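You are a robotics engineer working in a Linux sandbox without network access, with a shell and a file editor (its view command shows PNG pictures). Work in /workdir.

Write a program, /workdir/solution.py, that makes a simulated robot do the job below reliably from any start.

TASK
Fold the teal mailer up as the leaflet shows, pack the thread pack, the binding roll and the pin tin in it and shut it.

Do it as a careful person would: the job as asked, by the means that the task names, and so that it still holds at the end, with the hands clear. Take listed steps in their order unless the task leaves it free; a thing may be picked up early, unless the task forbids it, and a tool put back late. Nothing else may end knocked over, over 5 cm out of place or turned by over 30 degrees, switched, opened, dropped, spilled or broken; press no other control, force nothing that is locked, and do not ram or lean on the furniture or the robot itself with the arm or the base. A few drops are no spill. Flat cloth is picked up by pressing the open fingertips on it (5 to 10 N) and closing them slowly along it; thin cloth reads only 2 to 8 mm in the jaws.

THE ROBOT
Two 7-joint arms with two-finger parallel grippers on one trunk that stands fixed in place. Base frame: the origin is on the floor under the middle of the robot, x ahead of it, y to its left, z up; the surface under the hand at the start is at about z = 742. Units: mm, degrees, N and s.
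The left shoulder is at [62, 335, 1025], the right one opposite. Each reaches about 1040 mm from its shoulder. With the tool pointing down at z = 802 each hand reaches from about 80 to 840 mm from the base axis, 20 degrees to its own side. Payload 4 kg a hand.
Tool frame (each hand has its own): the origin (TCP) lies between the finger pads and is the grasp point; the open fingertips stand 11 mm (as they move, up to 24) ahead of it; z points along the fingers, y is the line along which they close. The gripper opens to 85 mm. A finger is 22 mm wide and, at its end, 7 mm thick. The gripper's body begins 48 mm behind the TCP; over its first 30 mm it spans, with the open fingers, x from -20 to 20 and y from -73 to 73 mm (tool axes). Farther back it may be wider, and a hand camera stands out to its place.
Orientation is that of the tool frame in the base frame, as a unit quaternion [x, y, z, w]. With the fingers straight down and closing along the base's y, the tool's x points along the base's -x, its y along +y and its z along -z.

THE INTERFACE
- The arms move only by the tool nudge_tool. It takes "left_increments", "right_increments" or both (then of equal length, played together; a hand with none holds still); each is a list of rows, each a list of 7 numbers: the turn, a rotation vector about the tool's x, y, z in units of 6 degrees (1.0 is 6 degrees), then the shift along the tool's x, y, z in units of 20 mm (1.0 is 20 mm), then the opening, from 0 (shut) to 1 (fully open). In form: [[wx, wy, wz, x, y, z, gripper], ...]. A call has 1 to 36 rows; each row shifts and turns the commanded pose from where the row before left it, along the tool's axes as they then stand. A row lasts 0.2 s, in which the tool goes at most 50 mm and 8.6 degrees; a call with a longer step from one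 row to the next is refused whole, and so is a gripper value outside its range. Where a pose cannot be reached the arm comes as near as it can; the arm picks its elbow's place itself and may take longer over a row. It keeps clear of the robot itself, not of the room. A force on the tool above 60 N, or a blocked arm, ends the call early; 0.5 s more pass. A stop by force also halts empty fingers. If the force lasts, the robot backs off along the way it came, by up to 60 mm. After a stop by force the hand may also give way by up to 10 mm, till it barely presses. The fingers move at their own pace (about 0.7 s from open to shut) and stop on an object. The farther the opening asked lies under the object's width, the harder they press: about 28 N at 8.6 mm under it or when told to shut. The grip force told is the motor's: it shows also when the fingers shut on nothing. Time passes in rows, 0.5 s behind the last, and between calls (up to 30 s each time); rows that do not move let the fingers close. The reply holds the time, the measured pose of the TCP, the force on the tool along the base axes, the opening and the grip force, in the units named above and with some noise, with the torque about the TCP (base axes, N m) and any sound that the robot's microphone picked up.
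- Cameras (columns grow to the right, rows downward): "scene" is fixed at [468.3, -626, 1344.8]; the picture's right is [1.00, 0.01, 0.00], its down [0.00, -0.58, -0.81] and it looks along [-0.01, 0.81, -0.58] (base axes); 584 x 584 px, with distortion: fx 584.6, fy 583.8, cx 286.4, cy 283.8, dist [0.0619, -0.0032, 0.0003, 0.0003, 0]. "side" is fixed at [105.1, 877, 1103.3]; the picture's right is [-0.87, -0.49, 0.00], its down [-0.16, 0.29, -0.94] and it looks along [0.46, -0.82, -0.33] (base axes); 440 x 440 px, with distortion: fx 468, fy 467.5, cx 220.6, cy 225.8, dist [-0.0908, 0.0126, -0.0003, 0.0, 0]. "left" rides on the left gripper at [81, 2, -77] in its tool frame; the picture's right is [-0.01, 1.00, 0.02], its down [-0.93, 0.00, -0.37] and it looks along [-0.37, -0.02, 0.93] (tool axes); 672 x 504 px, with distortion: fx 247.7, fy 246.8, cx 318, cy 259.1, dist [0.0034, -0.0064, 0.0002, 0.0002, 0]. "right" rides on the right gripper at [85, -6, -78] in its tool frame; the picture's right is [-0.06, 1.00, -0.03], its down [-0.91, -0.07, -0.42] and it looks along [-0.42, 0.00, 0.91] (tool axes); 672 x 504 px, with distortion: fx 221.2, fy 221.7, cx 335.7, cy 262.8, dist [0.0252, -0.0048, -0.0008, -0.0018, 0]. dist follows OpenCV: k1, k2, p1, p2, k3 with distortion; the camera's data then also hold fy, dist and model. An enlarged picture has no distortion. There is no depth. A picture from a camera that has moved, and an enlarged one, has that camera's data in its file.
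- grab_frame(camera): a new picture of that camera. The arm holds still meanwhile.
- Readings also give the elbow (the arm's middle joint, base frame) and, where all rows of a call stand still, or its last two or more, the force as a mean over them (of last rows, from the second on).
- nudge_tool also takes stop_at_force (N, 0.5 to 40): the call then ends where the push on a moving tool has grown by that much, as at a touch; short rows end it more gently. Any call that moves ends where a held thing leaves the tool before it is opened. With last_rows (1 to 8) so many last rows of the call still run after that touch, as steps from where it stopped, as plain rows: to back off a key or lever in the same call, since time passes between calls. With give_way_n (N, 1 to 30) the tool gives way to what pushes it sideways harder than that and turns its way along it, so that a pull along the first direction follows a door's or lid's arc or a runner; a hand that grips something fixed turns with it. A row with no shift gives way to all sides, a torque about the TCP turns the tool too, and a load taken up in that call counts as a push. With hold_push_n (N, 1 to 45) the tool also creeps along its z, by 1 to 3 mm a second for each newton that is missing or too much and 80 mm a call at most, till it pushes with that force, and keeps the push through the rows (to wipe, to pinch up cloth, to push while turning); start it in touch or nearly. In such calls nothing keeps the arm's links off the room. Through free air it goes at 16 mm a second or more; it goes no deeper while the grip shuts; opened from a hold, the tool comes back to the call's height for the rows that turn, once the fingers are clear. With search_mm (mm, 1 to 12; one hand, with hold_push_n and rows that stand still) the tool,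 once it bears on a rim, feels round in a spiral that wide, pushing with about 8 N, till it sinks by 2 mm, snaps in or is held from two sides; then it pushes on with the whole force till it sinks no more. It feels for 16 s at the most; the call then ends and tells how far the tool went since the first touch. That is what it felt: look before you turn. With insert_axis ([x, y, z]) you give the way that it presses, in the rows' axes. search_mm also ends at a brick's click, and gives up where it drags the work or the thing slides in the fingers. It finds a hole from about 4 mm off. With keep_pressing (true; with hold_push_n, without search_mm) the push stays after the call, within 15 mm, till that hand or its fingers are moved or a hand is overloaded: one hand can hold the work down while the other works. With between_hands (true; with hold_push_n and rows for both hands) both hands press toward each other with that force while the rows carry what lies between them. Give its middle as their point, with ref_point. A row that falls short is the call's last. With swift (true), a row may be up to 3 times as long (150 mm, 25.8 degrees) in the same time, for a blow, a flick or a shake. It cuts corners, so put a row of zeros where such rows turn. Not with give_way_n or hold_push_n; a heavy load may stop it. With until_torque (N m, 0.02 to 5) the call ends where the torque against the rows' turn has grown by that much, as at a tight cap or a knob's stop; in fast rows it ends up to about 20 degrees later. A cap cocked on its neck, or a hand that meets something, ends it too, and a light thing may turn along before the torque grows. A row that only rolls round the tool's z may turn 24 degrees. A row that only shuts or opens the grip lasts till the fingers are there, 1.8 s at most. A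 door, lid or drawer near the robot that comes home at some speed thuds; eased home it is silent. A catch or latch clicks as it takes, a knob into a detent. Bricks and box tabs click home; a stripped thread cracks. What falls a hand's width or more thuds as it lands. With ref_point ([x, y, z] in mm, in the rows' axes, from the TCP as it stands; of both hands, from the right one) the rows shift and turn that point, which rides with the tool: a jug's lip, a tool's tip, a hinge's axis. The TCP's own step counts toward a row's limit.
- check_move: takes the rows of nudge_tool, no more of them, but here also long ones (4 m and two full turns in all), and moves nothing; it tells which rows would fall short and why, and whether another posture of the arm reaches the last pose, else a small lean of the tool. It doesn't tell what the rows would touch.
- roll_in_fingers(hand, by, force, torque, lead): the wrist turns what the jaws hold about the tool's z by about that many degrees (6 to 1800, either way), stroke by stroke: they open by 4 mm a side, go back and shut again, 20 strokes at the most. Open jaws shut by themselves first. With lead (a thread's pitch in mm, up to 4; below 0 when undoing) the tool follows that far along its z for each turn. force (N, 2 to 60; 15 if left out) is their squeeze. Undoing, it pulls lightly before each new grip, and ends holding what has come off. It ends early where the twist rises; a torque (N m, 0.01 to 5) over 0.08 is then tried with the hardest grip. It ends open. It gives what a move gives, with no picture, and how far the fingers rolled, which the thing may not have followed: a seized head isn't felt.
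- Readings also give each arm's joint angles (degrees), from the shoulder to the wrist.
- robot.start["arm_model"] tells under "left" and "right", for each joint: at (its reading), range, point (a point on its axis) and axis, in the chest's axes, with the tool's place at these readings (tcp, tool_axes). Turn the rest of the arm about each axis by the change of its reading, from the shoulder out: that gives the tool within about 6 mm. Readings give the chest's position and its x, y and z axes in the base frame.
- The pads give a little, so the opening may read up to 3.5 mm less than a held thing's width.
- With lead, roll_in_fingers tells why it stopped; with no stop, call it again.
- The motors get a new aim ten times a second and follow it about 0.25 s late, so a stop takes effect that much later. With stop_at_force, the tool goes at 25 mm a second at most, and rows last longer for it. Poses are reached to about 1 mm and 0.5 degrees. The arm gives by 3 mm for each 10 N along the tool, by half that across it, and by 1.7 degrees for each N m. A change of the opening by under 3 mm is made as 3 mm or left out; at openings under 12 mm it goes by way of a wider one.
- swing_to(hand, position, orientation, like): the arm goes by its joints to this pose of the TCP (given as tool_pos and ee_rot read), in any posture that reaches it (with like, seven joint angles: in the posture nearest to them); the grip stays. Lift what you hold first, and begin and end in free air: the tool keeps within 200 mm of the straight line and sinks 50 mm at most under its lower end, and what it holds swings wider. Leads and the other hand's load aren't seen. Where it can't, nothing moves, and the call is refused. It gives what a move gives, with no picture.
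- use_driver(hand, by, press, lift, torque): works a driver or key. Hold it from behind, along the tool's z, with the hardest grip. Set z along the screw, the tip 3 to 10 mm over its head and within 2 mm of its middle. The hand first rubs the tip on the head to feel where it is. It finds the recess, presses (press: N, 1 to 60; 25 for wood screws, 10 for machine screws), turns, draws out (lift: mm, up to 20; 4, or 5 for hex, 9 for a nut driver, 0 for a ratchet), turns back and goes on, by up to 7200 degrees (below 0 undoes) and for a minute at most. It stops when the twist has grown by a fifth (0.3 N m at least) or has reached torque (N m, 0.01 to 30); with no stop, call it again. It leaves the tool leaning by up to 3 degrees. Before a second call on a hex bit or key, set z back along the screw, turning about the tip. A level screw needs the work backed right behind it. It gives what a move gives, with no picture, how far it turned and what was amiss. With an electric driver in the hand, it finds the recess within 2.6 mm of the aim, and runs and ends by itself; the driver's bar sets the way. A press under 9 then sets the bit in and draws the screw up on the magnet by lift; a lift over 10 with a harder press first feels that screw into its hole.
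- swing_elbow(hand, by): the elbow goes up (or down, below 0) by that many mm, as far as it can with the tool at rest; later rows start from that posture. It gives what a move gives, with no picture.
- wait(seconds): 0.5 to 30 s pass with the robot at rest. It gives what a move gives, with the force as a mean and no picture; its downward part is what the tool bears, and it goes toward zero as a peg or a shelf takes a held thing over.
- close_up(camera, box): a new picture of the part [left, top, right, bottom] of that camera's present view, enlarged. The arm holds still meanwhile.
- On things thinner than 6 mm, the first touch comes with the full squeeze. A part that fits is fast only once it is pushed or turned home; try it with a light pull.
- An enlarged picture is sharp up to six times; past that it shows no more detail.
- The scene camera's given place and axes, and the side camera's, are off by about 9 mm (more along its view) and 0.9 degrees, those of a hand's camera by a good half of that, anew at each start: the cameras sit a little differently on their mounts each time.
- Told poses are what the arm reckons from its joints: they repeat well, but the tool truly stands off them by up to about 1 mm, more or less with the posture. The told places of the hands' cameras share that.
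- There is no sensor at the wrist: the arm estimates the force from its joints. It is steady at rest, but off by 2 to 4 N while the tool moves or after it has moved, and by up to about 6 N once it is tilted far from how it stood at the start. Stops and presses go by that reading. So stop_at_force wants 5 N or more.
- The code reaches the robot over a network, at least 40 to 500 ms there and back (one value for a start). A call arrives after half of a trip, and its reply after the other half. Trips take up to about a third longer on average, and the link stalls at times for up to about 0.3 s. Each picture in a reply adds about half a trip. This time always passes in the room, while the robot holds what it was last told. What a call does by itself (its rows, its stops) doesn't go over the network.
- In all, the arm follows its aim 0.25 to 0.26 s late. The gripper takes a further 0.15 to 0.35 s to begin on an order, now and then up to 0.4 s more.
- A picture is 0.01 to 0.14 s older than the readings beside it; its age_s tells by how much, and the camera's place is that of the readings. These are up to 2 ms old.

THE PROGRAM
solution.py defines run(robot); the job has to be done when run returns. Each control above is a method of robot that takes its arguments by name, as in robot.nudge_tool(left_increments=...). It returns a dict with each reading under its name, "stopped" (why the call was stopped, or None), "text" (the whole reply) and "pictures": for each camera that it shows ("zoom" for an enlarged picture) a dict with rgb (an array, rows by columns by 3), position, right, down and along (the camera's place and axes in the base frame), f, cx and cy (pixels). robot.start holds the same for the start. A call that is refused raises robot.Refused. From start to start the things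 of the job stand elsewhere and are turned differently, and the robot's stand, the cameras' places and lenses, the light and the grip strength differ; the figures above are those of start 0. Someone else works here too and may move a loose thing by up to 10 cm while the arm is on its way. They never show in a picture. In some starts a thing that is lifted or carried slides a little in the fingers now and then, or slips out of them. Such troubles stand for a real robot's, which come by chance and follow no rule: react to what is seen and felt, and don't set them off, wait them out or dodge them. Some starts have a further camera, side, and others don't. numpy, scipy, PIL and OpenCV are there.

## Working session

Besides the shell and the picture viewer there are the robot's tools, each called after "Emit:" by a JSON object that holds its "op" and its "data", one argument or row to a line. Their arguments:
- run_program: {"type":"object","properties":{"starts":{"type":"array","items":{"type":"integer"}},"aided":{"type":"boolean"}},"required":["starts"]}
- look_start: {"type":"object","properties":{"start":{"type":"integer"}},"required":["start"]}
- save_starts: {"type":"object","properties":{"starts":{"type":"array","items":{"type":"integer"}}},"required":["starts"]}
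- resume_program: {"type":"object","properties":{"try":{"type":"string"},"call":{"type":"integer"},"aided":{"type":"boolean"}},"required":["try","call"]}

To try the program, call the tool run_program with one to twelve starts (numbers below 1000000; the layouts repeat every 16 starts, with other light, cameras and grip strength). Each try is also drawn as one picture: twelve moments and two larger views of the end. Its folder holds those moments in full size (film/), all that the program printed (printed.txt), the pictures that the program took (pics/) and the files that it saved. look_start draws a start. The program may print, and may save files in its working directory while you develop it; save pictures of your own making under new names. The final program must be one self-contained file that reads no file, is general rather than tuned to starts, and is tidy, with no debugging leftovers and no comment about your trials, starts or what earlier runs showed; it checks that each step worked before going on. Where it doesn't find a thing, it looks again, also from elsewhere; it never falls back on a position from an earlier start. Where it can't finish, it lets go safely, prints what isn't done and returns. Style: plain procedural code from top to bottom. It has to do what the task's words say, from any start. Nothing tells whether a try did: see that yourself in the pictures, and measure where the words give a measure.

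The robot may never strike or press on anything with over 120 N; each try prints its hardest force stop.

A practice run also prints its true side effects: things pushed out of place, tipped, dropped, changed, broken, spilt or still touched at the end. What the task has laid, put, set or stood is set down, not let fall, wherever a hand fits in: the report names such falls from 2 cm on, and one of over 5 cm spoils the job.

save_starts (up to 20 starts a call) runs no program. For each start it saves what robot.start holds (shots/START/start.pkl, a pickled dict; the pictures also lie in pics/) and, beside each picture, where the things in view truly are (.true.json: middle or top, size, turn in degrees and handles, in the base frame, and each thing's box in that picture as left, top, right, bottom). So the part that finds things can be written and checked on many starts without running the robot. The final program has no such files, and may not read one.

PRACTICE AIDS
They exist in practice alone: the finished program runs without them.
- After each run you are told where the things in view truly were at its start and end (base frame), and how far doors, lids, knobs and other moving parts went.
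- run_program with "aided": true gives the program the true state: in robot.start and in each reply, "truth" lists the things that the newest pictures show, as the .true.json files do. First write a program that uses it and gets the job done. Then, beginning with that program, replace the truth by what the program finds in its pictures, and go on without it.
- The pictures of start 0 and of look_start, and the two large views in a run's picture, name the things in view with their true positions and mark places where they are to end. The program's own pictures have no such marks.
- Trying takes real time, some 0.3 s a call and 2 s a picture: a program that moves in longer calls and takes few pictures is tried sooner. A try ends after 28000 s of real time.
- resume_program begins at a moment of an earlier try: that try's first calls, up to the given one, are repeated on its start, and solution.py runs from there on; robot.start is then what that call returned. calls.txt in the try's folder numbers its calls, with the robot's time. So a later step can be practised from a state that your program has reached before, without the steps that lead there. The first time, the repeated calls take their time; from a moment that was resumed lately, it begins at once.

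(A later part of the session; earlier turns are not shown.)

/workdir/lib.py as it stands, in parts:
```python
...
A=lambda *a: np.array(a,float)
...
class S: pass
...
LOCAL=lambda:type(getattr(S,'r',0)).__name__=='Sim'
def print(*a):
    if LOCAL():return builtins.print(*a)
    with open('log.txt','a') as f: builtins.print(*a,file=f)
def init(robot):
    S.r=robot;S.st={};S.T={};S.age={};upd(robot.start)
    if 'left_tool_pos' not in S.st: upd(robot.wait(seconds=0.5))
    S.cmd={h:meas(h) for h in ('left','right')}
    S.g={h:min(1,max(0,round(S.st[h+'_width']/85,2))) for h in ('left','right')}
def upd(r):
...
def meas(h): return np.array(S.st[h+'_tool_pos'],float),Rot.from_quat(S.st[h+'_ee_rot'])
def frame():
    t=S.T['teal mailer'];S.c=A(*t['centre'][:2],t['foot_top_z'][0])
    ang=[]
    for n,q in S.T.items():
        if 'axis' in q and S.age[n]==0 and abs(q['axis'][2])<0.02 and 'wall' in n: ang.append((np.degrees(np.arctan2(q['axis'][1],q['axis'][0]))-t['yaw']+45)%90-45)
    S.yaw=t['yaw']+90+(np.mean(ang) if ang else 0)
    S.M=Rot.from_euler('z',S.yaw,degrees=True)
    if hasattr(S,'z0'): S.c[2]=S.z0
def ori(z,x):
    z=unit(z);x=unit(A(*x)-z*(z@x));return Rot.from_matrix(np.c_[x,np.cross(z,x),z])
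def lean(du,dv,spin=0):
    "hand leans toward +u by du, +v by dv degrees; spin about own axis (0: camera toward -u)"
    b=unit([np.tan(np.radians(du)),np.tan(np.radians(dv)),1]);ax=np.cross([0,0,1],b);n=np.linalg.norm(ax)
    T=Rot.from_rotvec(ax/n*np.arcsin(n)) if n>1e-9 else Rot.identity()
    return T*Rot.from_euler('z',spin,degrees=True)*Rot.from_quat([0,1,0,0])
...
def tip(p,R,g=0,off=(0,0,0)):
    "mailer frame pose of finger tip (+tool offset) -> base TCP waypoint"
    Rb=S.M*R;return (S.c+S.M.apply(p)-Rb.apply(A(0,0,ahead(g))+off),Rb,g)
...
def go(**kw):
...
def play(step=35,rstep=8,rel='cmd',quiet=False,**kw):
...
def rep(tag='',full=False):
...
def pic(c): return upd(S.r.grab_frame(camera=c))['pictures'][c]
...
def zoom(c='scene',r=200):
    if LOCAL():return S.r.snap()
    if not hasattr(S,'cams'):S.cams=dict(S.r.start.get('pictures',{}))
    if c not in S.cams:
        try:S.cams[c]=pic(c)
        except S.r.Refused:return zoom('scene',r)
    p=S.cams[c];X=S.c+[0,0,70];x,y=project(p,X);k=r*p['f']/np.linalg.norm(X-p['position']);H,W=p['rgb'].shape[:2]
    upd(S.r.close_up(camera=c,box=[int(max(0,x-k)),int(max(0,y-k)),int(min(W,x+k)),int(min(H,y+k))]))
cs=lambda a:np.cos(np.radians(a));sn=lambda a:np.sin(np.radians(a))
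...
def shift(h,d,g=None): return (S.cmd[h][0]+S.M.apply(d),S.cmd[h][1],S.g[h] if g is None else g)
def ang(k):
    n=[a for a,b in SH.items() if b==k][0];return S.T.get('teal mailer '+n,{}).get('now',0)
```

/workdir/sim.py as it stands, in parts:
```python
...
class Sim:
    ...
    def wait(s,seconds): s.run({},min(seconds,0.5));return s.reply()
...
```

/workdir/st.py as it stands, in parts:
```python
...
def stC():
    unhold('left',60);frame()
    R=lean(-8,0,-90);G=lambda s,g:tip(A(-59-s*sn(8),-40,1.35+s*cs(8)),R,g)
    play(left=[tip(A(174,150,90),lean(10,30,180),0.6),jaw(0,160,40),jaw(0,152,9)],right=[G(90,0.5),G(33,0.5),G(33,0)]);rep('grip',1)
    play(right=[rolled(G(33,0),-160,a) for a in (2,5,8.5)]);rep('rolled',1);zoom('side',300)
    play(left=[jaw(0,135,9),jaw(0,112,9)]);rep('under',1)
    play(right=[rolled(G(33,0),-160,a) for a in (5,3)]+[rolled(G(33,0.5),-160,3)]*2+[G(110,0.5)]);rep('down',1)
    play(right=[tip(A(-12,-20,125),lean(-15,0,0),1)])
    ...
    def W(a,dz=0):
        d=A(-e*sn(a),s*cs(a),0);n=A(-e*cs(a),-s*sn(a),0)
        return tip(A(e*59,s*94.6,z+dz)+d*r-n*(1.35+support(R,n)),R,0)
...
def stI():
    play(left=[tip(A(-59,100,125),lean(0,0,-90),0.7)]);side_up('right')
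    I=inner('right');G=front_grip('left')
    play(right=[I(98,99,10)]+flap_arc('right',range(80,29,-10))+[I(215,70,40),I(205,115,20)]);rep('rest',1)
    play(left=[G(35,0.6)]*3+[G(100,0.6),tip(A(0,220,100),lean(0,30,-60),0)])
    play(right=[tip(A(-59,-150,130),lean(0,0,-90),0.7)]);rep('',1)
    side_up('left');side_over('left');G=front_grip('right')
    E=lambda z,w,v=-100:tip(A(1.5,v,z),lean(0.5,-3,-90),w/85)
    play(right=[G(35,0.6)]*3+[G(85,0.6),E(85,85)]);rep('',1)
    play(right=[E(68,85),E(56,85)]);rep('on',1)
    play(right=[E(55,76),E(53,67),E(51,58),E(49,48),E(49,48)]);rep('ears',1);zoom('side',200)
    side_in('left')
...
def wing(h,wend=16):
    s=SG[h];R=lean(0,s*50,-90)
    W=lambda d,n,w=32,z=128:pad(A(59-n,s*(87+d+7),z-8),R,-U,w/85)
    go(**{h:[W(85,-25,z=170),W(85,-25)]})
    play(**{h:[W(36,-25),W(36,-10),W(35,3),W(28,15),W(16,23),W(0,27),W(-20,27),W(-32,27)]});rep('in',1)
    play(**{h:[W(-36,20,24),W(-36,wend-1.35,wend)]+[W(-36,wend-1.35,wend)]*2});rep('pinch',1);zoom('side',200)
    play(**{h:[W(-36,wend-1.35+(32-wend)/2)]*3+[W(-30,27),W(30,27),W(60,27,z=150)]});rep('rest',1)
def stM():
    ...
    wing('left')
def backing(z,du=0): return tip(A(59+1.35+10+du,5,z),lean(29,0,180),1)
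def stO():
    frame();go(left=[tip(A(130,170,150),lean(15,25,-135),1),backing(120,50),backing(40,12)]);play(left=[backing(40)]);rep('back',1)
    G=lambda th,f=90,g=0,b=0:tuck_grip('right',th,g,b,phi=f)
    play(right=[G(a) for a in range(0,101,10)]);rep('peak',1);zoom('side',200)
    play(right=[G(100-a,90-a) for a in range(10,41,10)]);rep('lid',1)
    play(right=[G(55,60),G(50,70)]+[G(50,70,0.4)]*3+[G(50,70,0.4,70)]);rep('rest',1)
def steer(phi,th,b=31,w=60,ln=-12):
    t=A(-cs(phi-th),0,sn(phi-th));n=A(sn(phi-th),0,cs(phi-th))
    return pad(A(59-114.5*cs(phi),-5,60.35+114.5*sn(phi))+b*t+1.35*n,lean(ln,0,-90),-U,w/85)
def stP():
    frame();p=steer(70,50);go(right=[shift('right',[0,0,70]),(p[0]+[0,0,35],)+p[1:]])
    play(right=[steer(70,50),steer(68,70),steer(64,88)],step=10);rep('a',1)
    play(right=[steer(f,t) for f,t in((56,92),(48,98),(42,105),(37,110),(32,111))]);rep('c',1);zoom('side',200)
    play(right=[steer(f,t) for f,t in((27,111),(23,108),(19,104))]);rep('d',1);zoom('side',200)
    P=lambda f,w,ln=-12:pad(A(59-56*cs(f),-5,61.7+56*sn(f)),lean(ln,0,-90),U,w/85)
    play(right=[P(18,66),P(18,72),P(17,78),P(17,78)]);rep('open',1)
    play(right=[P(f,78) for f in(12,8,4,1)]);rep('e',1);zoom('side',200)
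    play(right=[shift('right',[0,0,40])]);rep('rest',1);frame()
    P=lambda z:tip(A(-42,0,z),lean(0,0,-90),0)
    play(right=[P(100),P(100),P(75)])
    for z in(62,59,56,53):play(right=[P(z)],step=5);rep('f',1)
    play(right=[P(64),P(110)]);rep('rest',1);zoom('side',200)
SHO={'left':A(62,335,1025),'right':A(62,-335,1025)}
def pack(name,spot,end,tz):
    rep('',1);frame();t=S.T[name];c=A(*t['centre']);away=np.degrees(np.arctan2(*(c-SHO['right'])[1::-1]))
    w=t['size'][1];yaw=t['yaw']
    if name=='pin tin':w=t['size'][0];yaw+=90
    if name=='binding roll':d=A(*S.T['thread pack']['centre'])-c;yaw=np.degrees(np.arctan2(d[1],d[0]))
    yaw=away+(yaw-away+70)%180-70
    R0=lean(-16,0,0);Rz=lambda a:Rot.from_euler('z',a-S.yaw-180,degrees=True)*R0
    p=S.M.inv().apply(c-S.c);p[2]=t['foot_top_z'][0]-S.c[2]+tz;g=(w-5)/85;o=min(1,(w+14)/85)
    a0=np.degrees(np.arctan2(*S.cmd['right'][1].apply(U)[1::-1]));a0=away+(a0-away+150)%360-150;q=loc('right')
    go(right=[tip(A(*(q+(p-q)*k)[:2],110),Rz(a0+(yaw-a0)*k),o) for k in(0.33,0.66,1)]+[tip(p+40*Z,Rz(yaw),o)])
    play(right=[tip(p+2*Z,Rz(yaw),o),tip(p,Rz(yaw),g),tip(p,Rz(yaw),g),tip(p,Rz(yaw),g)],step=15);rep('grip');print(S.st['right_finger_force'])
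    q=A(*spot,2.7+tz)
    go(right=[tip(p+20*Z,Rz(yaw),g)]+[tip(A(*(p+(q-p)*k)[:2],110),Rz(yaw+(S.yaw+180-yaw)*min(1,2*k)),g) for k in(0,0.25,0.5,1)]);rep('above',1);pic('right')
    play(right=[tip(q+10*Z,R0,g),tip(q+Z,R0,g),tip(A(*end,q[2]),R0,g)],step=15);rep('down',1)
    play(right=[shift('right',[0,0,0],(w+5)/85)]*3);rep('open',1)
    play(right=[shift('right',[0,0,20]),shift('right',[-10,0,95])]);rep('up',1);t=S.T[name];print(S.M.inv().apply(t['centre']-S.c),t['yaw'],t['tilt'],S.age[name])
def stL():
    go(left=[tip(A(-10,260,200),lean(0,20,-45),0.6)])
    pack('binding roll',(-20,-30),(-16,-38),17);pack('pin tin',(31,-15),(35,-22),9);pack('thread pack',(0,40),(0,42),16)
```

View /workdir/pics/a.jpg

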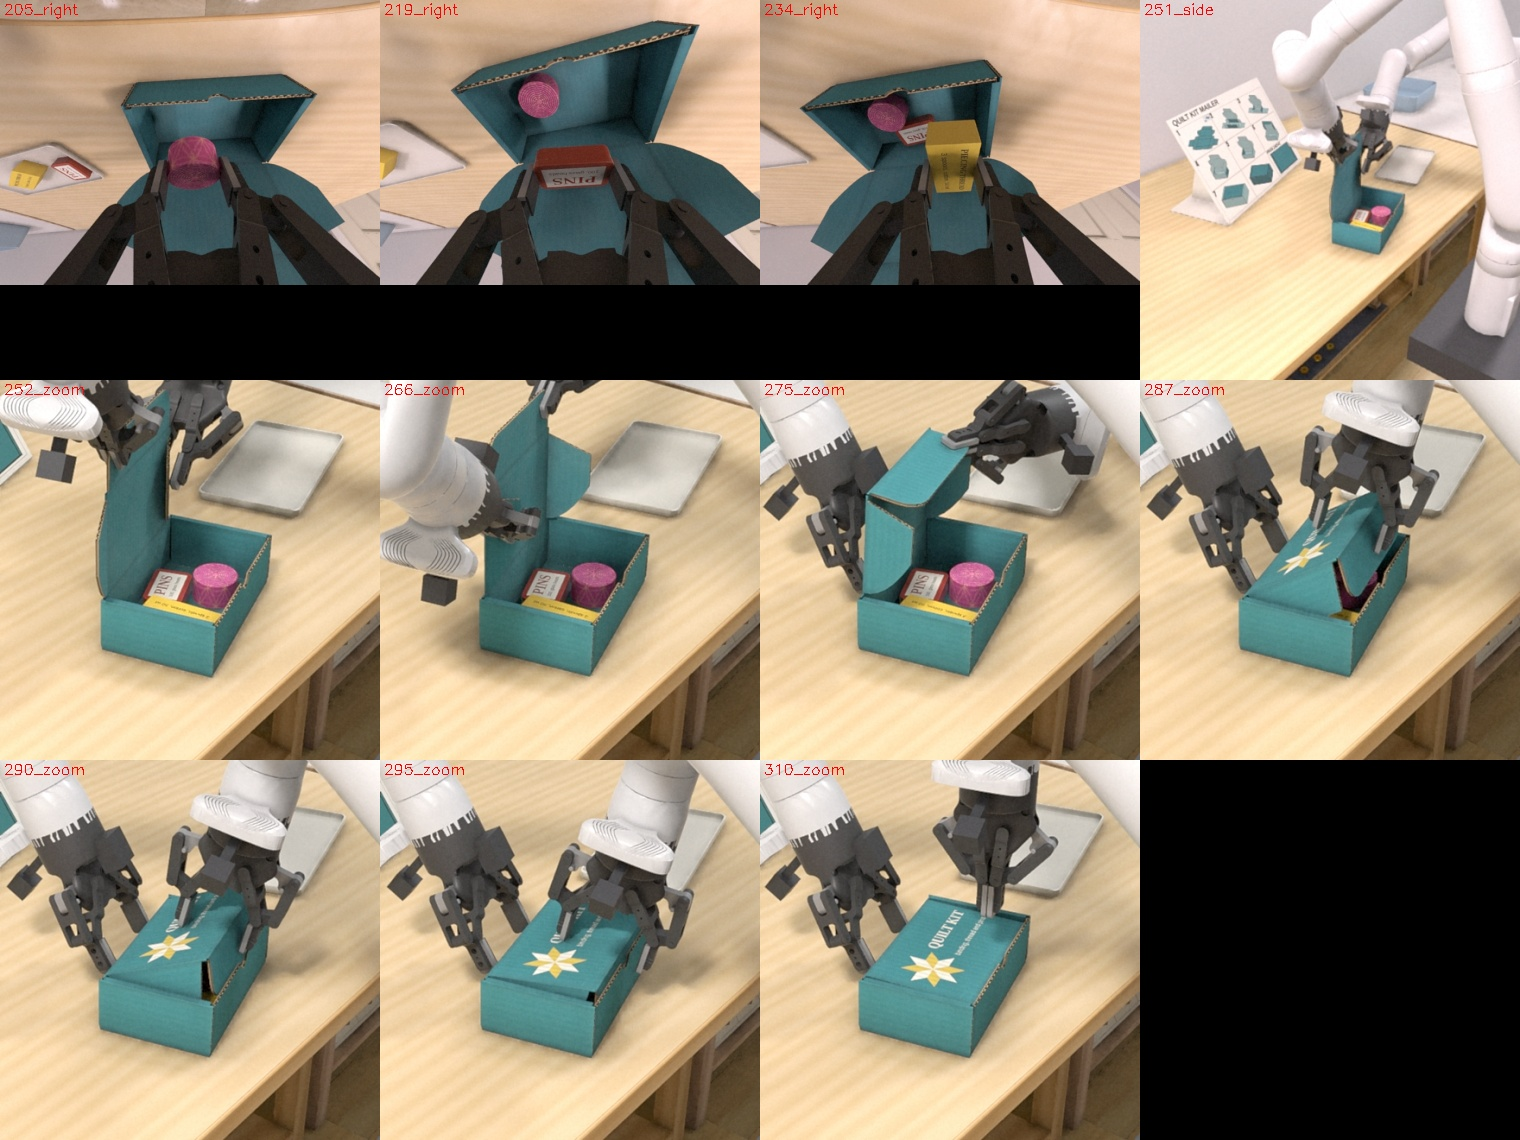

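```bash
cd /workdir
python3 - <<'E'
s=open('st.py').read()
s=s.replace("tip(A(59+1.35+10+du,5,z),lean(29,0,180),1)","tip(A(59+1.35+10+du,15,z),ori(-A(sn(30),sn(12),cs(30)),A(cs(30),0,-sn(30))),1)")
s=s.replace("""play(right=[G(100-a,90-a) for a in range(10,41,10)]);rep('lid',1)
    play(right=[G(55,60),G(50,70)]+[G(50,70,0.4)]*3+[G(50,70,0.4,70)]);rep('rest',1)""","""play(right=[G(t,f) for t,f in((85,85),(72,75),(62,65),(52,55),(45,45),(38,35))]);rep('lid',1)
    play(right=[G(42,45),G(46,55),G(50,65)]+[G(50,65,0.4)]*3+[G(50,65,0.4,70)]);rep('rest',1)""")
s=s.replace("""p=steer(70,50);go(right=[shift('right',[0,0,70]),(p[0]+[0,0,35],)+p[1:]])
    play(right=[steer(70,50),steer(68,70),steer(64,88)],step=10);rep('a',1)""","""p=steer(65,50,w=42);go(right=[shift('right',[0,0,70]),(p[0]+[0,0,25],)+p[1:]])
    play(right=[steer(65,50,w=42),steer(64,70,w=42),steer(62,88,w=48)],step=10);rep('a',1)""")
s=s.replace("cs(phi),-5,60.35","cs(phi),-15,60.35").replace("cs(f),-5,61.7","cs(f),-15,61.7")
s=s.replace("def pack(name,spot,end,tz):","def pack(name,spot,end,tz,ln):").replace("R0=lean(-16,0,0)","R0=lean(-ln,0,0)").replace("yaw=away+(yaw-away+70)%180-70","yaw=away+(yaw-away+125)%180-125")
a=s.index("    a0=np.degrees(np.arctan2(*S.cmd");b=s.index("    play(right=[tip(p+2*Z")
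s=s[:a]+"""    gate=A(-20,-240,120);way=lambda g:[tip(gate,R0,g)]+[tip(A(*(gate+(p-gate)*k)[:2],195),Rz(S.yaw+180+(yaw-S.yaw-180)*j),g) for k,j in((0.2,0),(0.6,0.5),(1,1))]
    go(right=way(o)+[tip(p+90*Z,Rz(yaw),o)]);frame('item');go(right=[tip(p+40*Z,Rz(yaw),o)]);frame('item2')
"""+s[b:]
a=s.index("    go(right=[tip(p+20*Z");b=s.index("    play(right=[tip(q+10*Z")
s=s[:a]+"""    go(right=[tip(p+20*Z,Rz(yaw),g)]+way(g)[::-1]+[tip(A(*spot,110),R0,g)]);rep('above',1);frame()
"""+s[b:]
s=s.replace("(-16,-38),17)","(-16,-38),17,6)").replace("(35,-22),9)","(35,-22),10,20)").replace("(0,42),16)","(0,42),16,9)")
s=s.replace("zoom('side',200)","0").replace("zoom('side',300)","0")
s=s.replace("play(right=[P(64),P(110)]);rep('rest',1)","play(right=[P(64),P(140)]);rep('rest',1);frame()")
s=s.replace("""W(60,27,z=150)]});rep('rest',1)""","""W(60,27,z=150)]});rep('rest',1);record('wing')""")
open('st.py','w').write(s)
l=open('lib.py').read()
l=l.replace("def frame():\n","""def record(tag):
    import pickle,sys
    if LOCAL() or not getattr(S,'rec',0):return
    S.still=1;ps={c:pic(c) for c in('left','right')};upd(S.r.wait(seconds=0.5));S.still=0
    for p in ps.values():p['png']=cv2.imencode('.png',p.pop('rgb'))[1]
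    S.n=getattr(S,'n',0)+1
    pickle.dump(dict(tag=f'{S.stage} {tag}',pics=ps,st=S.st,T=S.T,age=S.age),open(f'rec{S.n:02d}.pkl','wb'))
def frame(tag=''):
    record(tag)
""")
open('lib.py','w').write(l)
E
cat > e1.py <<'E'
def run(robot):
    init(robot);upd(robot.wait(seconds=0.5));S.stage='start';S.rec=1;frame()
    for f,ok in ((stA,''),(stB,'F'),(stC,''),(stD,''),(stE,'B'),(stG,'lfe lbe'),(stH,'rfe rbe'),(stI,'lt'),(stJ,'lt rt'),(stK,'lt rt'),(stL,''),(stM,'rw'),(stN,'lw'),(stO,''),(stP,'lid')):
        print('==',f.__name__);S.stage=f.__name__;f();print('  joints',S.st['left_joint angles'],S.st['right_joint angles'])
        if f is stA:frame()
        if any(ang(k)<55 for k in ok.split()):print('FAILED');record('fail');return
E
./mk st.py e1.py; P='items=True' ./loc J 'stM();stN();stO();stP()' | tail -16
```

```text
a t255 r[-0,-15,155] f[-1,-0,2] w48 | lid=34 tk=72 x=425
c t257 r[-18,-15,98] f[-4,-1,2] w60 | B=90 lid=63 tk=92 x=427 yaw=-83
d t258 r[-25,-15,74] f[-3,-1,1] w60 | lid=75 tk=85
open t260 r[-33,-15,70] f[-1,-0,1] w78 | B=91 lid=77 tk=59
e t262 r[-35,-15,56] f[-0,-0,4] w78 | lid=86 tk=48
rest t263 r[-35,-15,95] f[-0,-0,1] w78 | lid=68
   ! ['front wall/tuck flap 3']
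f t266 r[-42,-0,65] f[-1,-0,7] w0 | lid=87 tk=40 x=425
   ! ['front wall/tuck flap 6']
f t267 r[-42,-0,65] f[-0,-0,12] w-0 | tk=34
   ! ['front wall/tuck flap 8']
f t268 r[-42,-0,64] f[-1,-0,17] w-0 | tk=29
   ! ['front wall/tuck flap 11', 'base/left back ear 3', 'base/right back ear 3']
f t270 r[-42,-0,64] f[-1,-0,22] w-0 | lw=93 tk=25
   ! ['base/left back ear 3', 'base/right back ear 3', 'front wall/tuck flap 10']
rest t271 r[-42,0,140] f[0,0,0] w-0 | lid=48 tk=39
```

```bash
cd /workdir; python3 - <<'E'
s=open('st.py').read()
s=s.replace("ori(-A(sn(30),sn(12),cs(30)),A(cs(30),0,-sn(30))),1)","Rot.from_euler('x',-12,degrees=True)*lean(30,0,180),1)").replace("59+1.35+10+du,15,z","59+1.35+8.5+du,15,z")
s=s.replace("((56,92),(48,98),(42,105),(37,110),(32,111))","((57,98),(50,108),(44,117),(38,122),(33,122))").replace("((27,111),(23,108),(19,104))","((28,121),(23,116),(19,107))")
open('st.py','w').write(s)
E
P='items=True' ./loc J 'stM();stN();stO();save("O")' | tail -3
for d in "-3,0,0" "3,0,0" "0,0,3" "0,0,-3"; do (P='items=True' ./loc O "rep('',1);f0=frame
def frame(t=''):f0();S.c=S.c+A($d)
stP()" | grep -v '!' | tail -n +2 | cut -c1-90 | sed -n '2,6p;11p' > /tmp/o$d.txt) & done; wait; tail -n 20 /tmp/o*,*.txt
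```

```text
   ! ['right lid wing/right_fol-1 11']
lid t246 r[-64,-55,125] f[0,-0,1] w2 | B=91 lid=53 tk=38 y=126
rest t249 r[-50,-117,180] f[0,0,0] w34 | lid=25 tk=49
==> /tmp/o-3,0,0.txt <==
c t257 r[-11,-15,99] f[-4,0,2] w60 | lid=59 tk=112 x=425
d t259 r[-23,-15,74] f[-1,-0,2] w60 | F=88 lid=70 tk=101
open t260 r[-32,-15,72] f[0,-0,3] w78 | F=84 tk=98 x=423
e t262 r[-35,-15,55] f[-0,-0,2] w78 | lid=87 lw=92 tk=91
rest t264 r[-35,-15,95] f[0,0,0] w78 |
rest t272 r[-42,0,140] f[0,0,0] w-0 |

==> /tmp/o0,0,-3.txt <==
c t257 r[-12,-15,99] f[-4,-0,2] w60 | lid=63 tk=121 x=425
d t259 r[-23,-15,75] f[-1,-0,4] w60 | lid=71 lw=92 tk=106
open t260 r[-33,-15,71] f[0,-0,3] w78 | F=84 lid=73 tk=97
e t262 r[-35,-15,56] f[-0,-0,2] w78 | lid=90 tk=89
rest t264 r[-35,-15,95] f[0,0,0] w78 |
rest t272 r[-42,0,140] f[0,0,0] w-0 |

==> /tmp/o0,0,3.txt <==
c t257 r[-12,-15,99] f[-4,-0,2] w60 | lid=58 tk=116 x=425
d t259 r[-24,-15,73] f[-3,-0,1] w60 | lid=70 tk=103
open t260 r[-32,-15,71] f[0,-0,3] w78 | F=84 lid=67 tk=98
e t262 r[-35,-15,56] f[-1,-0,2] w78 | lid=84 lw=92 tk=93
rest t264 r[-35,-15,95] f[0,0,0] w78 |
rest t272 r[-42,0,140] f[0,0,0] w-0 |

==> /tmp/o3,0,0.txt <==
c t257 r[-12,-15,99] f[-5,-0,2] w60 | lid=60 tk=124 x=425
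d t259 r[-24,-15,73] f[-3,0,1] w60 | lid=70 tk=110
open t260 r[-33,-15,71] f[0,-0,3] w78 | F=84 tk=98
e t262 r[-35,-15,56] f[-1,-0,2] w78 | lid=86 lw=92 tk=92
rest t264 r[-35,-15,95] f[0,0,0] w78 |
rest t272 r[-42,0,140] f[0,0,0] w-0 |
```

```bash
cd /workdir; ./mk st.py e1.py; echo ok
```

```text
ok
```

Emit:
{"op": "run_program", "data": {
  "starts": [8,14,2,11,6,5],
  "aided": true
}}

```text
start 8: the program crashed; ended at 3 s after 5 calls; force stops 0; side effects: none; picture: runs/028_start8/film.png
truly, at the start (base frame, mm): teal mailer middle [464.0, 245.0, 736.0], turned -113.0 degrees; thread pack middle [501.0, -150.0, 752.0], turned -41.0 degrees; teal mailer inside top [467.0, 243.0, 738.0], turned -113.0 degrees; binding roll middle [543.0, -82.0, 754.0], turned 30.0 degrees; pin tin middle [462.0, -234.0, 749.0], turned -32.0 degrees; teal mailer back wall middle [545.0, 211.0, 736.0], turned to -0.0 degrees (shut 90.0, open 0.0); order tray middle [499.0, -159.0, 741.0], turned -22.0 degrees; teal mailer right back ear middle [497.0, 100.0, 736.0], turned to 0.0 degrees (shut 90.0, open 0.0); teal mailer right outer wall middle [414.0, 127.0, 736.0], turned to -0.0 degrees (shut 90.0, open 0.0); teal mailer front wall middle [382.0, 279.0, 736.0], turned to 0.0 degrees (shut 90.0, open 0.0); teal mailer lid middle [626.0, 177.0, 736.0], turned to -0.0 degrees (shut 90.0, open 0.0); teal mailer left back ear middle [591.0, 323.0, 736.0], turned to 0.0 degrees (shut 90.0, open 0.0); teal mailer left outer wall middle [513.0, 363.0, 736.0], turned to -0.0 degrees (shut 90.0, open 0.0); teal mailer right wall top middle [402.0, 96.0, 736.0], turned to 0.0 degrees (shut 90.0, open 0.0); teal mailer right front ear middle [337.0,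 167.0, 736.0], turned to -0.0 degrees (shut 90.0, open 0.0); teal mailer right lid wing middle [585.0, 77.0, 736.0], turned to 0.0 degrees (shut 90.0, open 0.0)
truly, at the end (base frame, mm): teal mailer middle [464.0, 245.0, 736.0], turned -113.0 degrees; thread pack middle [501.0, -150.0, 752.0], turned -41.0 degrees; teal mailer inside top [467.0, 243.0, 738.0], turned -113.0 degrees; binding roll middle [543.0, -82.0, 754.0], turned 30.0 degrees; pin tin middle [462.0, -234.0, 749.0], turned -32.0 degrees; teal mailer back wall middle [545.0, 211.0, 736.0], turned to -0.0 degrees (shut 90.0, open 0.0); order tray middle [499.0, -159.0, 741.0], turned -22.0 degrees; teal mailer right back ear middle [497.0, 100.0, 736.0], turned to 0.0 degrees (shut 90.0, open 0.0); teal mailer right outer wall middle [414.0, 127.0, 736.0], turned to -0.0 degrees (shut 90.0, open 0.0); teal mailer front wall middle [382.0, 279.0, 736.0], turned to 0.0 degrees (shut 90.0, open 0.0); teal mailer lid middle [626.0, 177.0, 736.0], turned to -0.0 degrees (shut 90.0, open 0.0); teal mailer left back ear middle [591.0, 323.0, 736.0], turned to 0.0 degrees (shut 90.0, open 0.0); teal mailer left outer wall middle [513.0, 363.0, 736.0], turned to -0.0 degrees (shut 90.0, open 0.0); teal mailer right wall top middle [402.0, 96.0, 736.0], turned to 0.0 degrees (shut 90.0, open 0.0); teal mailer right front ear middle [337.0, 167.0, 736.0], turned to -0.0 degrees (shut 90.0, open 0.0); teal mailer right lid wing middle [585.0, 77.0, 736.0], turned to 0.0 degrees (shut 90.0, open 0.0)
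truly, parts that move: teal mailer back wall turns from 90 (shut) to 0 (open) degrees: -0 at the start, -0 to -0 on the way, -0 at the end; teal mailer right back ear turns from 90 (shut) to 0 (open) degrees: 0 at the start, 0 to 0 on the way, 0 at the end; teal mailer right outer wall turns from 90 (shut) to 0 (open) degrees: -0 at the start, -0 to -0 on the way, -0 at the end; teal mailer front wall turns from 90 (shut) to 0 (open) degrees: 0 at the start, 0 to 0 on the way, 0 at the end; teal mailer lid turns from 90 (shut) to 0 (open) degrees: -0 at the start, -0 to -0 on the way, -0 at the end; teal mailer left back ear turns from 90 (shut) to 0 (open) degrees: 0 at the start, 0 to 0 on the way, 0 at the end; teal mailer left outer wall turns from 90 (shut) to 0 (open) degrees: -0 at the start, -0 to -0 on the way, -0 at the end; teal mailer right wall top turns from 90 (shut) to 0 (open) degrees: 0 at the start, 0 to 0 on the way, 0 at the end
Traceback (most recent call last):
  File "solution.py", line 328, in run
    print('==',f.__name__);S.stage=f.__name__;f();print('  joints',S.st['left_joint angles'],S.st['right_joint angles'])
                                              ~^^
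  File "solution.py", line 156, in stA
    swing('right',tip(A(-60,-120,200),lean(0,0,-90),1),[30,30,0,90,0,60,0])
    ~~~~~^^^^^^^^^^^^^^^^^^^^^^^^^^^^^^^^^^^^^^^^^^^^^^^^^^^^^^^^^^^^^^^^^^
  File "solution.py", line 129, in swing
    r=upd(S.r.swing_to(hand=h,position=[float(x) for x in wp[0]],orientation=[float(x) for x in wp[1].as_quat()],**kw));S.cmd[h]=wp[:2]
          ~~~~~~~~~~~~^^^^^^^^^^^^^^^^^^^^^^^^^^^^^^^^^^^^^^^^^^^^^^^^^^^^^^^^^^^^^^^^^^^^^^^^^^^^^^^^^^^^^^^^^^^^^^^^
Refused: it found no way there; nothing moved

start 14: the program ran to its end; ended at 183 s after 99 calls; force stops 0; side effects: kit tray was pushed out of place; kit right side is still touched; picture: runs/028_start14/film.png
truly, at the start (base frame, mm): teal mailer middle [429.0, 46.0, 751.0], turned -58.0 degrees; thread pack middle [541.0, -284.0, 766.0], turned -114.0 degrees; teal mailer inside top [432.0, 48.0, 752.0], turned -58.0 degrees; binding roll middle [474.0, -287.0, 769.0], turned 25.0 degrees; pin tin middle [629.0, -303.0, 763.0], turned -27.0 degrees; order tray middle [549.0, -275.0, 755.0], turned 83.0 degrees; teal mailer back wall middle [504.0, 93.0, 751.0], turned to -0.0 degrees (shut 90.0, open 0.0); teal mailer front wall middle [354.0, -1.0, 751.0], turned to 0.0 degrees (shut 90.0, open 0.0); teal mailer left back ear middle [439.0, 195.0, 751.0], turned to 0.0 degrees (shut 90.0, open 0.0); teal mailer left outer wall middle [361.0, 155.0, 751.0], turned to -0.0 degrees (shut 90.0, open 0.0); teal mailer right back ear middle [567.0, -11.0, 751.0], turned to 0.0 degrees (shut 90.0, open 0.0); teal mailer right outer wall middle [496.0, -63.0, 751.0], turned to -0.0 degrees (shut 90.0, open 0.0); teal mailer lid middle [578.0, 139.0,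 751.0], turned to -0.0 degrees (shut 90.0, open 0.0); teal mailer left wall top middle [344.0, 182.0, 751.0], turned to 0.0 degrees (shut 90.0, open 0.0); teal mailer left front ear middle [291.0, 103.0, 751.0], turned to -0.0 degrees (shut 90.0, open 0.0); teal mailer right wall top middle [514.0, -91.0, 751.0], turned to 0.0 degrees (shut 90.0, open 0.0)
truly, at the end (base frame, mm): teal mailer middle [415.0, -76.0, 751.0], turned -50.0 degrees; thread pack middle [546.0, -346.0, 766.0], turned -101.0 degrees; teal mailer inside top [418.0, -73.0, 752.0], turned -50.0 degrees; binding roll middle [480.0, -360.0, 769.0], turned 37.0 degrees; pin tin middle [636.0, -348.0, 763.0], turned -13.0 degrees; teal mailer right back ear middle [546.0, -125.0, 777.0], turned to -1.1 degrees (shut 90.0, open 0.0); teal mailer right outer wall middle [497.0, -174.0, 751.0], turned to -0.0 degrees (shut 90.0, open 0.0); teal mailer right wall top middle [518.0, -200.0, 751.0], turned to 1.3 degrees (shut 90.0, open 0.0); teal mailer right inner wall middle [539.0, -224.0, 752.0], turned to 0.6 degrees (shut 90.0, open 0.0); teal mailer right lid wing middle [591.0, -71.0, 807.0], turned to 1.2 degrees (shut 90.0, open 0.0); teal mailer right front ear middle [441.0, -212.0, 778.0], turned to -5.3 degrees (shut 90.0, open 0.0); teal mailer back wall middle [468.0, -32.0, 779.0], turned to 69.3 degrees (shut 90.0, open 0.0); teal mailer lid middle [520.0, 12.0, 806.0], turned to -69.2 degrees (shut 90.0, open 0.0); teal mailer left lid wing middle [452.0, 96.0, 810.0], turned to 11.1 degrees (shut 90.0, open 0.0); teal mailer front wall middle [365.0, -118.0, 779.0], turned to 77.5 degrees (shut 90.0, open 0.0); order tray middle [553.0, -349.0, 755.0], turned 99.0 degrees
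truly, parts that move: teal mailer back wall turns from 90 (shut) to 0 (open) degrees: -0 at the start, -0 to 138.8 on the way, 69.3 at the end; teal mailer front wall turns from 90 (shut) to 0 (open) degrees: 0 at the start, 0 to 145.7 on the way, 77.5 at the end; teal mailer left back ear turns from 90 (shut) to 0 (open) degrees: 0 at the start, -6.4 to 0 on the way, -6.4 at the end; teal mailer left outer wall turns from 90 (shut) to 0 (open) degrees: -0 at the start, -0 to 0.1 on the way, 0 at the end; teal mailer right back ear turns from 90 (shut) to 0 (open) degrees: 0 at the start, -7.1 to 2.8 on the way, -1.1 at the end; teal mailer right outer wall turns from 90 (shut) to 0 (open) degrees: -0 at the start, -0 to 5 on the way, -0 at the end; teal mailer lid turns from 90 (shut) to 0 (open) degrees: -0 at the start, -138.1 to 8.6 on the way, -69.2 at the end; teal mailer left wall top turns from 90 (shut) to 0 (open) degrees: 0 at the start, 0 to 0 on the way, 0 at the end

start 2: the program ran to its end; ended at 222 s after 117 calls; force stops 0; side effects: none; picture: runs/028_start2/film.png
truly, at the start (base frame, mm): teal mailer middle [508.0, 198.0, 750.0], turned -62.0 degrees; thread pack middle [717.0, -111.0, 767.0], turned 3.0 degrees; teal mailer inside top [511.0, 200.0, 751.0], turned -62.0 degrees; binding roll middle [669.0, -43.0, 768.0], turned 106.0 degrees; pin tin middle [738.0, -194.0, 762.0], turned -176.0 degrees; teal mailer left outer wall middle [447.0, 311.0, 750.0], turned to -0.0 degrees (shut 90.0, open 0.0); teal mailer back wall middle [586.0, 240.0, 750.0], turned to -0.0 degrees (shut 90.0, open 0.0); teal mailer front wall middle [430.0, 156.0, 750.0], turned to 0.0 degrees (shut 90.0, open 0.0); teal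 mailer left back ear middle [527.0, 346.0, 750.0], turned to 0.0 degrees (shut 90.0, open 0.0); teal mailer left wall top middle [432.0, 340.0, 750.0], turned to 0.0 degrees (shut 90.0, open 0.0); teal mailer left front ear middle [374.0, 264.0, 750.0], turned to -0.0 degrees (shut 90.0, open 0.0); teal mailer left inner wall middle [417.0, 368.0, 750.0], turned to 0.0 degrees (shut 90.0, open 0.0); teal mailer right outer wall middle [568.0, 85.0, 750.0], turned to -0.0 degrees (shut 90.0, open 0.0); teal mailer lid middle [662.0, 281.0, 750.0], turned to -0.0 degrees (shut 90.0, open 0.0); teal mailer right back ear middle [642.0, 133.0, 750.0], turned to 0.0 degrees (shut 90.0, open 0.0); teal mailer right front ear middle [488.0, 50.0, 750.0], turned to -0.0 degrees (shut 90.0, open 0.0)
truly, at the end (base frame, mm): teal mailer middle [529.0, 236.0, 750.0], turned -57.0 degrees; thread pack middle [717.0, -111.0, 767.0], turned 3.0 degrees; teal mailer inside top [533.0, 238.0, 751.0], turned -57.0 degrees; binding roll middle [669.0, -43.0, 768.0], turned 106.0 degrees; pin tin middle [738.0, -194.0, 762.0], turned -176.0 degrees; teal mailer left wall top middle [442.0, 371.0, 750.0], turned to -0.4 degrees (shut 90.0, open 0.0); teal mailer left inner wall middle [424.0, 398.0, 750.0], turned to 0.4 degrees (shut 90.0, open 0.0); teal mailer left outer wall middle [460.0, 343.0, 750.0], turned to -0.0 degrees (shut 90.0, open 0.0); teal mailer left front ear middle [439.0, 297.0, 784.0], turned to 78.1 degrees (shut 90.0, open 0.0); teal mailer left back ear middle [508.0, 342.0, 782.0], turned to 77.0 degrees (shut 90.0, open 0.0); teal mailer left lid wing middle [535.0, 368.0, 866.0], turned to 12.2 degrees (shut 90.0, open 0.0); teal mailer right inner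 wall middle [635.0, 74.0, 751.0], turned to 0.2 degrees (shut 90.0, open 0.0); teal mailer right front ear middle [551.0, 120.0, 783.0], turned to 57.9 degrees (shut 90.0, open 0.0); teal mailer right wall top middle [617.0, 101.0, 750.0], turned to 1.0 degrees (shut 90.0, open 0.0); teal mailer right outer wall middle [599.0, 128.0, 750.0], turned to 0.5 degrees (shut 90.0, open 0.0); teal mailer right back ear middle [630.0, 166.0, 781.0], turned to 44.6 degrees (shut 90.0, open 0.0)
truly, parts that move: teal mailer left outer wall turns from 90 (shut) to 0 (open) degrees: -0 at the start, -1 to 0.2 on the way, -0 at the end; teal mailer back wall turns from 90 (shut) to 0 (open) degrees: -0 at the start, -0 to 145.3 on the way, 74.4 at the end; teal mailer front wall turns from 90 (shut) to 0 (open) degrees: 0 at the start, 0 to 144.4 on the way, 72.3 at the end; teal mailer left back ear turns from 90 (shut) to 0 (open) degrees: 0 at the start, -17.5 to 142.1 on the way, 77 at the end; teal mailer left wall top turns from 90 (shut) to 0 (open) degrees: 0 at the start, -0.5 to 0.3 on the way, -0.4 at the end; teal mailer left front ear turns from 90 (shut) to 0 (open) degrees: -0 at the start, -4.8 to 144.8 on the way, 78.1 at the end; teal mailer left inner wall turns from 90 (shut) to 0 (open) degrees: 0 at the start, 0 to 0.5 on the way, 0.4 at the end; teal mailer right outer wall turns from 90 (shut) to 0 (open) degrees: -0 at the start, -0 to 3.6 on the way, 0.5 at the end

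start 11: the program ran to its end; ended at 222 s after 117 calls; force stops 0; side effects: none; picture: runs/028_start11/film.png
truly, at the start (base frame, mm): teal mailer middle [362.0, 111.0, 751.0], turned -100.0 degrees; thread pack middle [530.0, -220.0, 769.0], turned 132.0 degrees; teal mailer inside top [366.0, 110.0, 753.0], turned -100.0 degrees; binding roll middle [467.0, -155.0, 770.0], turned 57.0 degrees; pin tin middle [583.0, -300.0, 764.0], turned -160.0 degrees; teal mailer lid middle [535.0, 81.0, 751.0], turned to -0.0 degrees (shut 90.0, open 0.0); teal mailer left lid wing middle [555.0, 188.0, 751.0], turned to 0.0 degrees (shut 90.0, open 0.0); teal mailer back wall middle [450.0, 96.0, 751.0], turned to -0.0 degrees (shut 90.0, open 0.0); teal mailer tuck flap middle [617.0, 67.0, 751.0], turned to -0.0 degrees (shut 90.0, open 0.0); teal mailer left back ear middle [469.0, 215.0, 751.0], turned to 0.0 degrees (shut 90.0, open 0.0); teal mailer right lid wing middle [518.0, -26.0, 751.0], turned to 0.0 degrees (shut 90.0, open 0.0); order tray middle [530.0, -220.0, 756.0], turned 38.0 degrees; teal mailer right back ear middle [428.0, -23.0, 751.0], turned to 0.0 degrees (shut 90.0, open 0.0); teal mailer left outer wall middle [384.0, 237.0, 751.0], turned to -0.0 degrees (shut 90.0, open 0.0); teal mailer left wall top middle [390.0, 269.0, 751.0], turned to 0.0 degrees (shut 90.0, open 0.0); teal mailer left inner wall middle [396.0, 301.0, 751.0], turned to 0.0 degrees (shut 90.0, open 0.0)
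truly, at the end (base frame, mm): teal mailer middle [364.0, 109.0, 751.0], turned -100.0 degrees; thread pack middle [525.0, -200.0, 769.0], turned 132.0 degrees; teal mailer inside top [368.0, 109.0, 753.0], turned -100.0 degrees; binding roll middle [425.0, -144.0, 779.0], turned 80.0 degrees; pin tin middle [579.0, -280.0, 764.0], turned -160.0 degrees; teal mailer left inner wall middle [397.0, 299.0, 751.0], turned to 0.1 degrees (shut 90.0, open 0.0); teal mailer right inner wall middle [330.0, -81.0, 751.0], turned to 0.3 degrees (shut 90.0, open 0.0); teal mailer left wall top middle [392.0, 268.0, 751.0], turned to -0.1 degrees (shut 90.0, open 0.0); teal mailer right wall top middle [336.0, -49.0, 751.0], turned to -0.3 degrees (shut 90.0, open 0.0); teal mailer left lid wing middle [470.0, 200.0, 865.0], turned to 11.1 degrees (shut 90.0, open 0.0); teal mailer left back ear middle [424.0, 201.0, 786.0], turned to 77.4 degrees (shut 90.0, open 0.0); teal mailer left front ear middle [337.0, 216.0, 787.0], turned to 76.7 degrees (shut 90.0, open 0.0); teal mailer left outer wall middle [386.0, 235.0, 751.0], turned to -0.0 degrees (shut 90.0, open 0.0); teal mailer right front ear middle [274.0, 2.0, 778.0], turned to -1.4 degrees (shut 90.0, open 0.0); teal mailer right outer wall middle [342.0, -17.0, 751.0], turned to 0.0 degrees (shut 90.0, open 0.0); teal mailer right lid wing middle [436.0, -14.0, 864.0], turned to 1.2 degrees (shut 90.0, open 0.0)
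truly, parts that move: teal mailer lid turns from 90 (shut) to 0 (open) degrees: -0 at the start, -0 to 7.9 on the way, 1.4 at the end; teal mailer left lid wing turns from 90 (shut) to 0 (open) degrees: 0 at the start, 0 to 19.5 on the way, 11.1 at the end; teal mailer back wall turns from 90 (shut) to 0 (open) degrees: -0 at the start, -0.1 to 145.7 on the way, 72.7 at the end; teal mailer tuck flap turns from 90 (shut) to 0 (open) degrees: -0 at the start, -0 to -0 on the way, -0 at the end; teal mailer left back ear turns from 90 (shut) to 0 (open) degrees: 0 at the start, -18.4 to 142.4 on the way, 77.4 at the end; teal mailer right lid wing turns from 90 (shut) to 0 (open) degrees: 0 at the start, 0 to 1.2 on the way, 1.2 at the end; teal mailer right back ear turns from 90 (shut) to 0 (open) degrees: 0 at the start, -18.4 to 142.4 on the way, 79 at the end; teal mailer left outer wall turns from 90 (shut) to 0 (open) degrees: -0 at the start, -0 to 0.1 on the way, -0 at the end

start 6: the program ran to its end; ended at 311 s after 197 calls; force stops 0; side effects: none; picture: runs/028_start6/film.png
truly, at the start (base frame, mm): teal mailer middle [351.0, 244.0, 734.0], turned -84.0 degrees; thread pack middle [541.0, -157.0, 751.0], turned -113.0 degrees; teal mailer inside top [355.0, 245.0, 735.0], turned -84.0 degrees; binding roll middle [507.0, -60.0, 751.0], turned -70.0 degrees; pin tin middle [594.0, -213.0, 746.0], turned 120.0 degrees; order tray middle [547.0, -145.0, 738.0], turned 22.0 degrees; teal mailer back wall middle [439.0, 253.0, 734.0], turned to -0.0 degrees (shut 90.0, open 0.0); teal mailer lid middle [525.0, 262.0, 734.0], turned to -0.0 degrees (shut 90.0, open 0.0); teal mailer right inner wall middle [371.0, 52.0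, 734.0], turned to 0.0 degrees (shut 90.0, open 0.0); teal mailer left lid wing middle [515.0, 370.0, 734.0], turned to 0.0 degrees (shut 90.0, open 0.0); teal mailer left back ear middle [425.0, 374.0, 734.0], turned to 0.0 degrees (shut 90.0, open 0.0); teal mailer right lid wing middle [538.0, 154.0, 734.0], turned to 0.0 degrees (shut 90.0, open 0.0); teal mailer tuck flap middle [608.0, 271.0, 734.0], turned to -0.0 degrees (shut 90.0, open 0.0); teal mailer right back ear middle [450.0, 133.0, 734.0], turned to 0.0 degrees (shut 90.0, open 0.0); teal mailer right wall top middle [367.0, 84.0, 734.0], turned to 0.0 degrees (shut 90.0, open 0.0); teal mailer left outer wall middle [338.0, 372.0, 734.0], turned to -0.0 degrees (shut 90.0, open 0.0)
truly, at the end (base frame, mm): teal mailer middle [356.0, 243.0, 734.0], turned -86.0 degrees; thread pack middle [541.0, -157.0, 751.0], turned -113.0 degrees; teal mailer inside top [360.0, 244.0, 735.0], turned -86.0 degrees; binding roll middle [507.0, -60.0, 751.0], turned -70.0 degrees; pin tin middle [594.0, -213.0, 746.0], turned 120.0 degrees; teal mailer left wall top middle [349.0, 338.0, 794.0], turned to 73.4 degrees (shut 90.0, open 0.0); teal mailer left lid wing middle [417.0, 357.0, 851.0], turned to 13.0 degrees (shut 90.0, open 0.0); teal mailer right lid wing middle [439.0, 141.0, 850.0], turned to -0.9 degrees (shut 90.0, open 0.0); teal mailer left inner wall middle [349.0, 335.0, 766.0], turned to 105.6 degrees (shut 90.0, open 0.0); teal mailer left outer wall middle [349.0, 342.0, 764.0], turned to 89.7 degrees (shut 90.0, open 0.0); teal mailer right front ear middle [330.0, 140.0, 763.0], turned to 76.5 degrees (shut 90.0, open 0.0); teal mailer left front ear middle [316.0, 336.0, 763.0], turned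 to 89.5 degrees (shut 90.0, open 0.0); teal mailer right back ear middle [402.0, 143.0, 765.0], turned to 71.1 degrees (shut 90.0, open 0.0); teal mailer left back ear middle [385.0, 341.0, 765.0], turned to 89.6 degrees (shut 90.0, open 0.0); teal mailer lid middle [430.0, 249.0, 849.0], turned to -1.0 degrees (shut 90.0, open 0.0); teal mailer right outer wall middle [366.0, 117.0, 741.0], turned to 14.0 degrees (shut 90.0, open 0.0)
truly, parts that move: teal mailer back wall turns from 90 (shut) to 0 (open) degrees: -0 at the start, -0.2 to 145.8 on the way, 86.6 at the end; teal mailer lid turns from 90 (shut) to 0 (open) degrees: -0 at the start, -1 to 8 on the way, -1 at the end; teal mailer right inner wall turns from 90 (shut) to 0 (open) degrees: 0 at the start, 0 to 6.7 on the way, 0.3 at the end; teal mailer left lid wing turns from 90 (shut) to 0 (open) degrees: 0 at the start, 0 to 25.6 on the way, 13 at the end; teal mailer left back ear turns from 90 (shut) to 0 (open) degrees: 0 at the start, -18.2 to 142.7 on the way, 89.6 at the end; teal mailer right lid wing turns from 90 (shut) to 0 (open) degrees: 0 at the start, -0.9 to 1.4 on the way, -0.9 at the end; teal mailer tuck flap turns from 90 (shut) to 0 (open) degrees: -0 at the start, -0 to -0 on the way, 0 at the end; teal mailer right back ear turns from 90 (shut) to 0 (open) degrees: 0 at the start, -18.2 to 142 on the way, 71.1 at the end

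start 5: the program ran to its end; ended at 48 s after 39 calls; force stops 0; side effects: kit lid is still touched; picture: runs/028_start5/film.png
truly, at the start (base frame, mm): teal mailer middle [504.0, 264.0, 741.0], turned -95.0 degrees; thread pack middle [571.0, -193.0, 757.0], turned 55.0 degrees; teal mailer inside top [508.0, 264.0, 742.0], turned -95.0 degrees; binding roll middle [632.0, -238.0, 759.0], turned -116.0 degrees; pin tin middle [504.0, -144.0, 753.0], turned -132.0 degrees; order tray middle [565.0, -187.0, 745.0], turned -142.0 degrees; teal mailer back wall middle [592.0, 256.0, 741.0], turned to -0.0 degrees (shut 90.0, open 0.0); teal mailer front wall middle [416.0, 272.0, 741.0], turned to 0.0 degrees (shut 90.0, open 0.0); teal mailer left outer wall middle [515.0, 392.0, 741.0], turned to -0.0 degrees (shut 90.0, open 0.0); teal mailer right outer wall middle [492.0, 137.0, 741.0], turned to -0.0 degrees (shut 90.0, open 0.0); teal mailer left back ear middle [601.0, 377.0, 741.0], turned to 0.0 degrees (shut 90.0, open 0.0); teal mailer right back ear middle [580.0, 136.0, 741.0], turned to 0.0 degrees (shut 90.0, open 0.0); teal mailer left front ear middle [427.0, 392.0, 741.0], turned to -0.0 degrees (shut 90.0, open 0.0); teal mailer left wall top middle [517.0, 424.0, 741.0], turned to 0.0 degrees (shut 90.0, open 0.0); teal mailer right front ear middle [406.0, 151.0, 741.0], turned to -0.0 degrees (shut 90.0, open 0.0); teal mailer lid middle [678.0, 249.0, 741.0], turned to -0.0 degrees (shut 90.0, open 0.0)
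truly, at the end (base frame, mm): teal mailer middle [504.0, 264.0, 741.0], turned -95.0 degrees; thread pack middle [571.0, -193.0, 757.0], turned 55.0 degrees; teal mailer inside top [508.0, 264.0, 742.0], turned -95.0 degrees; binding roll middle [632.0, -238.0, 759.0], turned -116.0 degrees; pin tin middle [504.0, -144.0, 753.0], turned -132.0 degrees; teal mailer back wall middle [592.0, 256.0, 741.0], turned to -0.0 degrees (shut 90.0, open 0.0); teal mailer lid middle [679.0, 249.0, 741.0], turned to 0.0 degrees (shut 90.0, open 0.0); teal mailer right back ear middle [580.0, 136.0, 741.0], turned to 0.0 degrees (shut 90.0, open 0.0); teal mailer right lid wing middle [670.0, 140.0, 741.0], turned to 0.1 degrees (shut 90.0, open 0.0); teal mailer tuck flap middle [762.0, 242.0, 741.0], turned to 0.0 degrees (shut 90.0, open 0.0); teal mailer left lid wing middle [689.0, 357.0, 741.0], turned to 0.0 degrees (shut 90.0, open 0.0); teal mailer left back ear middle [601.0, 377.0, 741.0], turned to 0.0 degrees (shut 90.0, open 0.0); teal mailer right outer wall middle [493.0, 136.0, 741.0], turned to 0.0 degrees (shut 90.0, open 0.0); teal mailer right wall top middle [490.0, 104.0, 741.0], turned to 0.0 degrees (shut 90.0, open 0.0); teal mailer right front ear middle [406.0, 151.0, 741.0], turned to 0.0 degrees (shut 90.0, open 0.0); teal mailer left outer wall middle [515.0, 392.0, 741.0], turned to -0.0 degrees (shut 90.0, open 0.0)
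truly, parts that move: teal mailer back wall turns from 90 (shut) to 0 (open) degrees: -0 at the start, -0 to -0 on the way, -0 at the end; teal mailer front wall turns from 90 (shut) to 0 (open) degrees: 0 at the start, 0 to 0 on the way, 0 at the end; teal mailer left outer wall turns from 90 (shut) to 0 (open) degrees: -0 at the start, -0 to -0 on the way, -0 at the end; teal mailer right outer wall turns from 90 (shut) to 0 (open) degrees: -0 at the start, -0 to -0 on the way, 0 at the end; teal mailer left back ear turns from 90 (shut) to 0 (open) degrees: 0 at the start, 0 to 0 on the way, 0 at the end; teal mailer right back ear turns from 90 (shut) to 0 (open) degrees: 0 at the start, 0 to 0 on the way, 0 at the end; teal mailer left front ear turns from 90 (shut) to 0 (open) degrees: -0 at the start, -0 to -0 on the way, -0 at the end; teal mailer left wall top turns from 90 (shut) to 0 (open) degrees: 0 at the start, 0 to 0 on the way, 0 at the end
```

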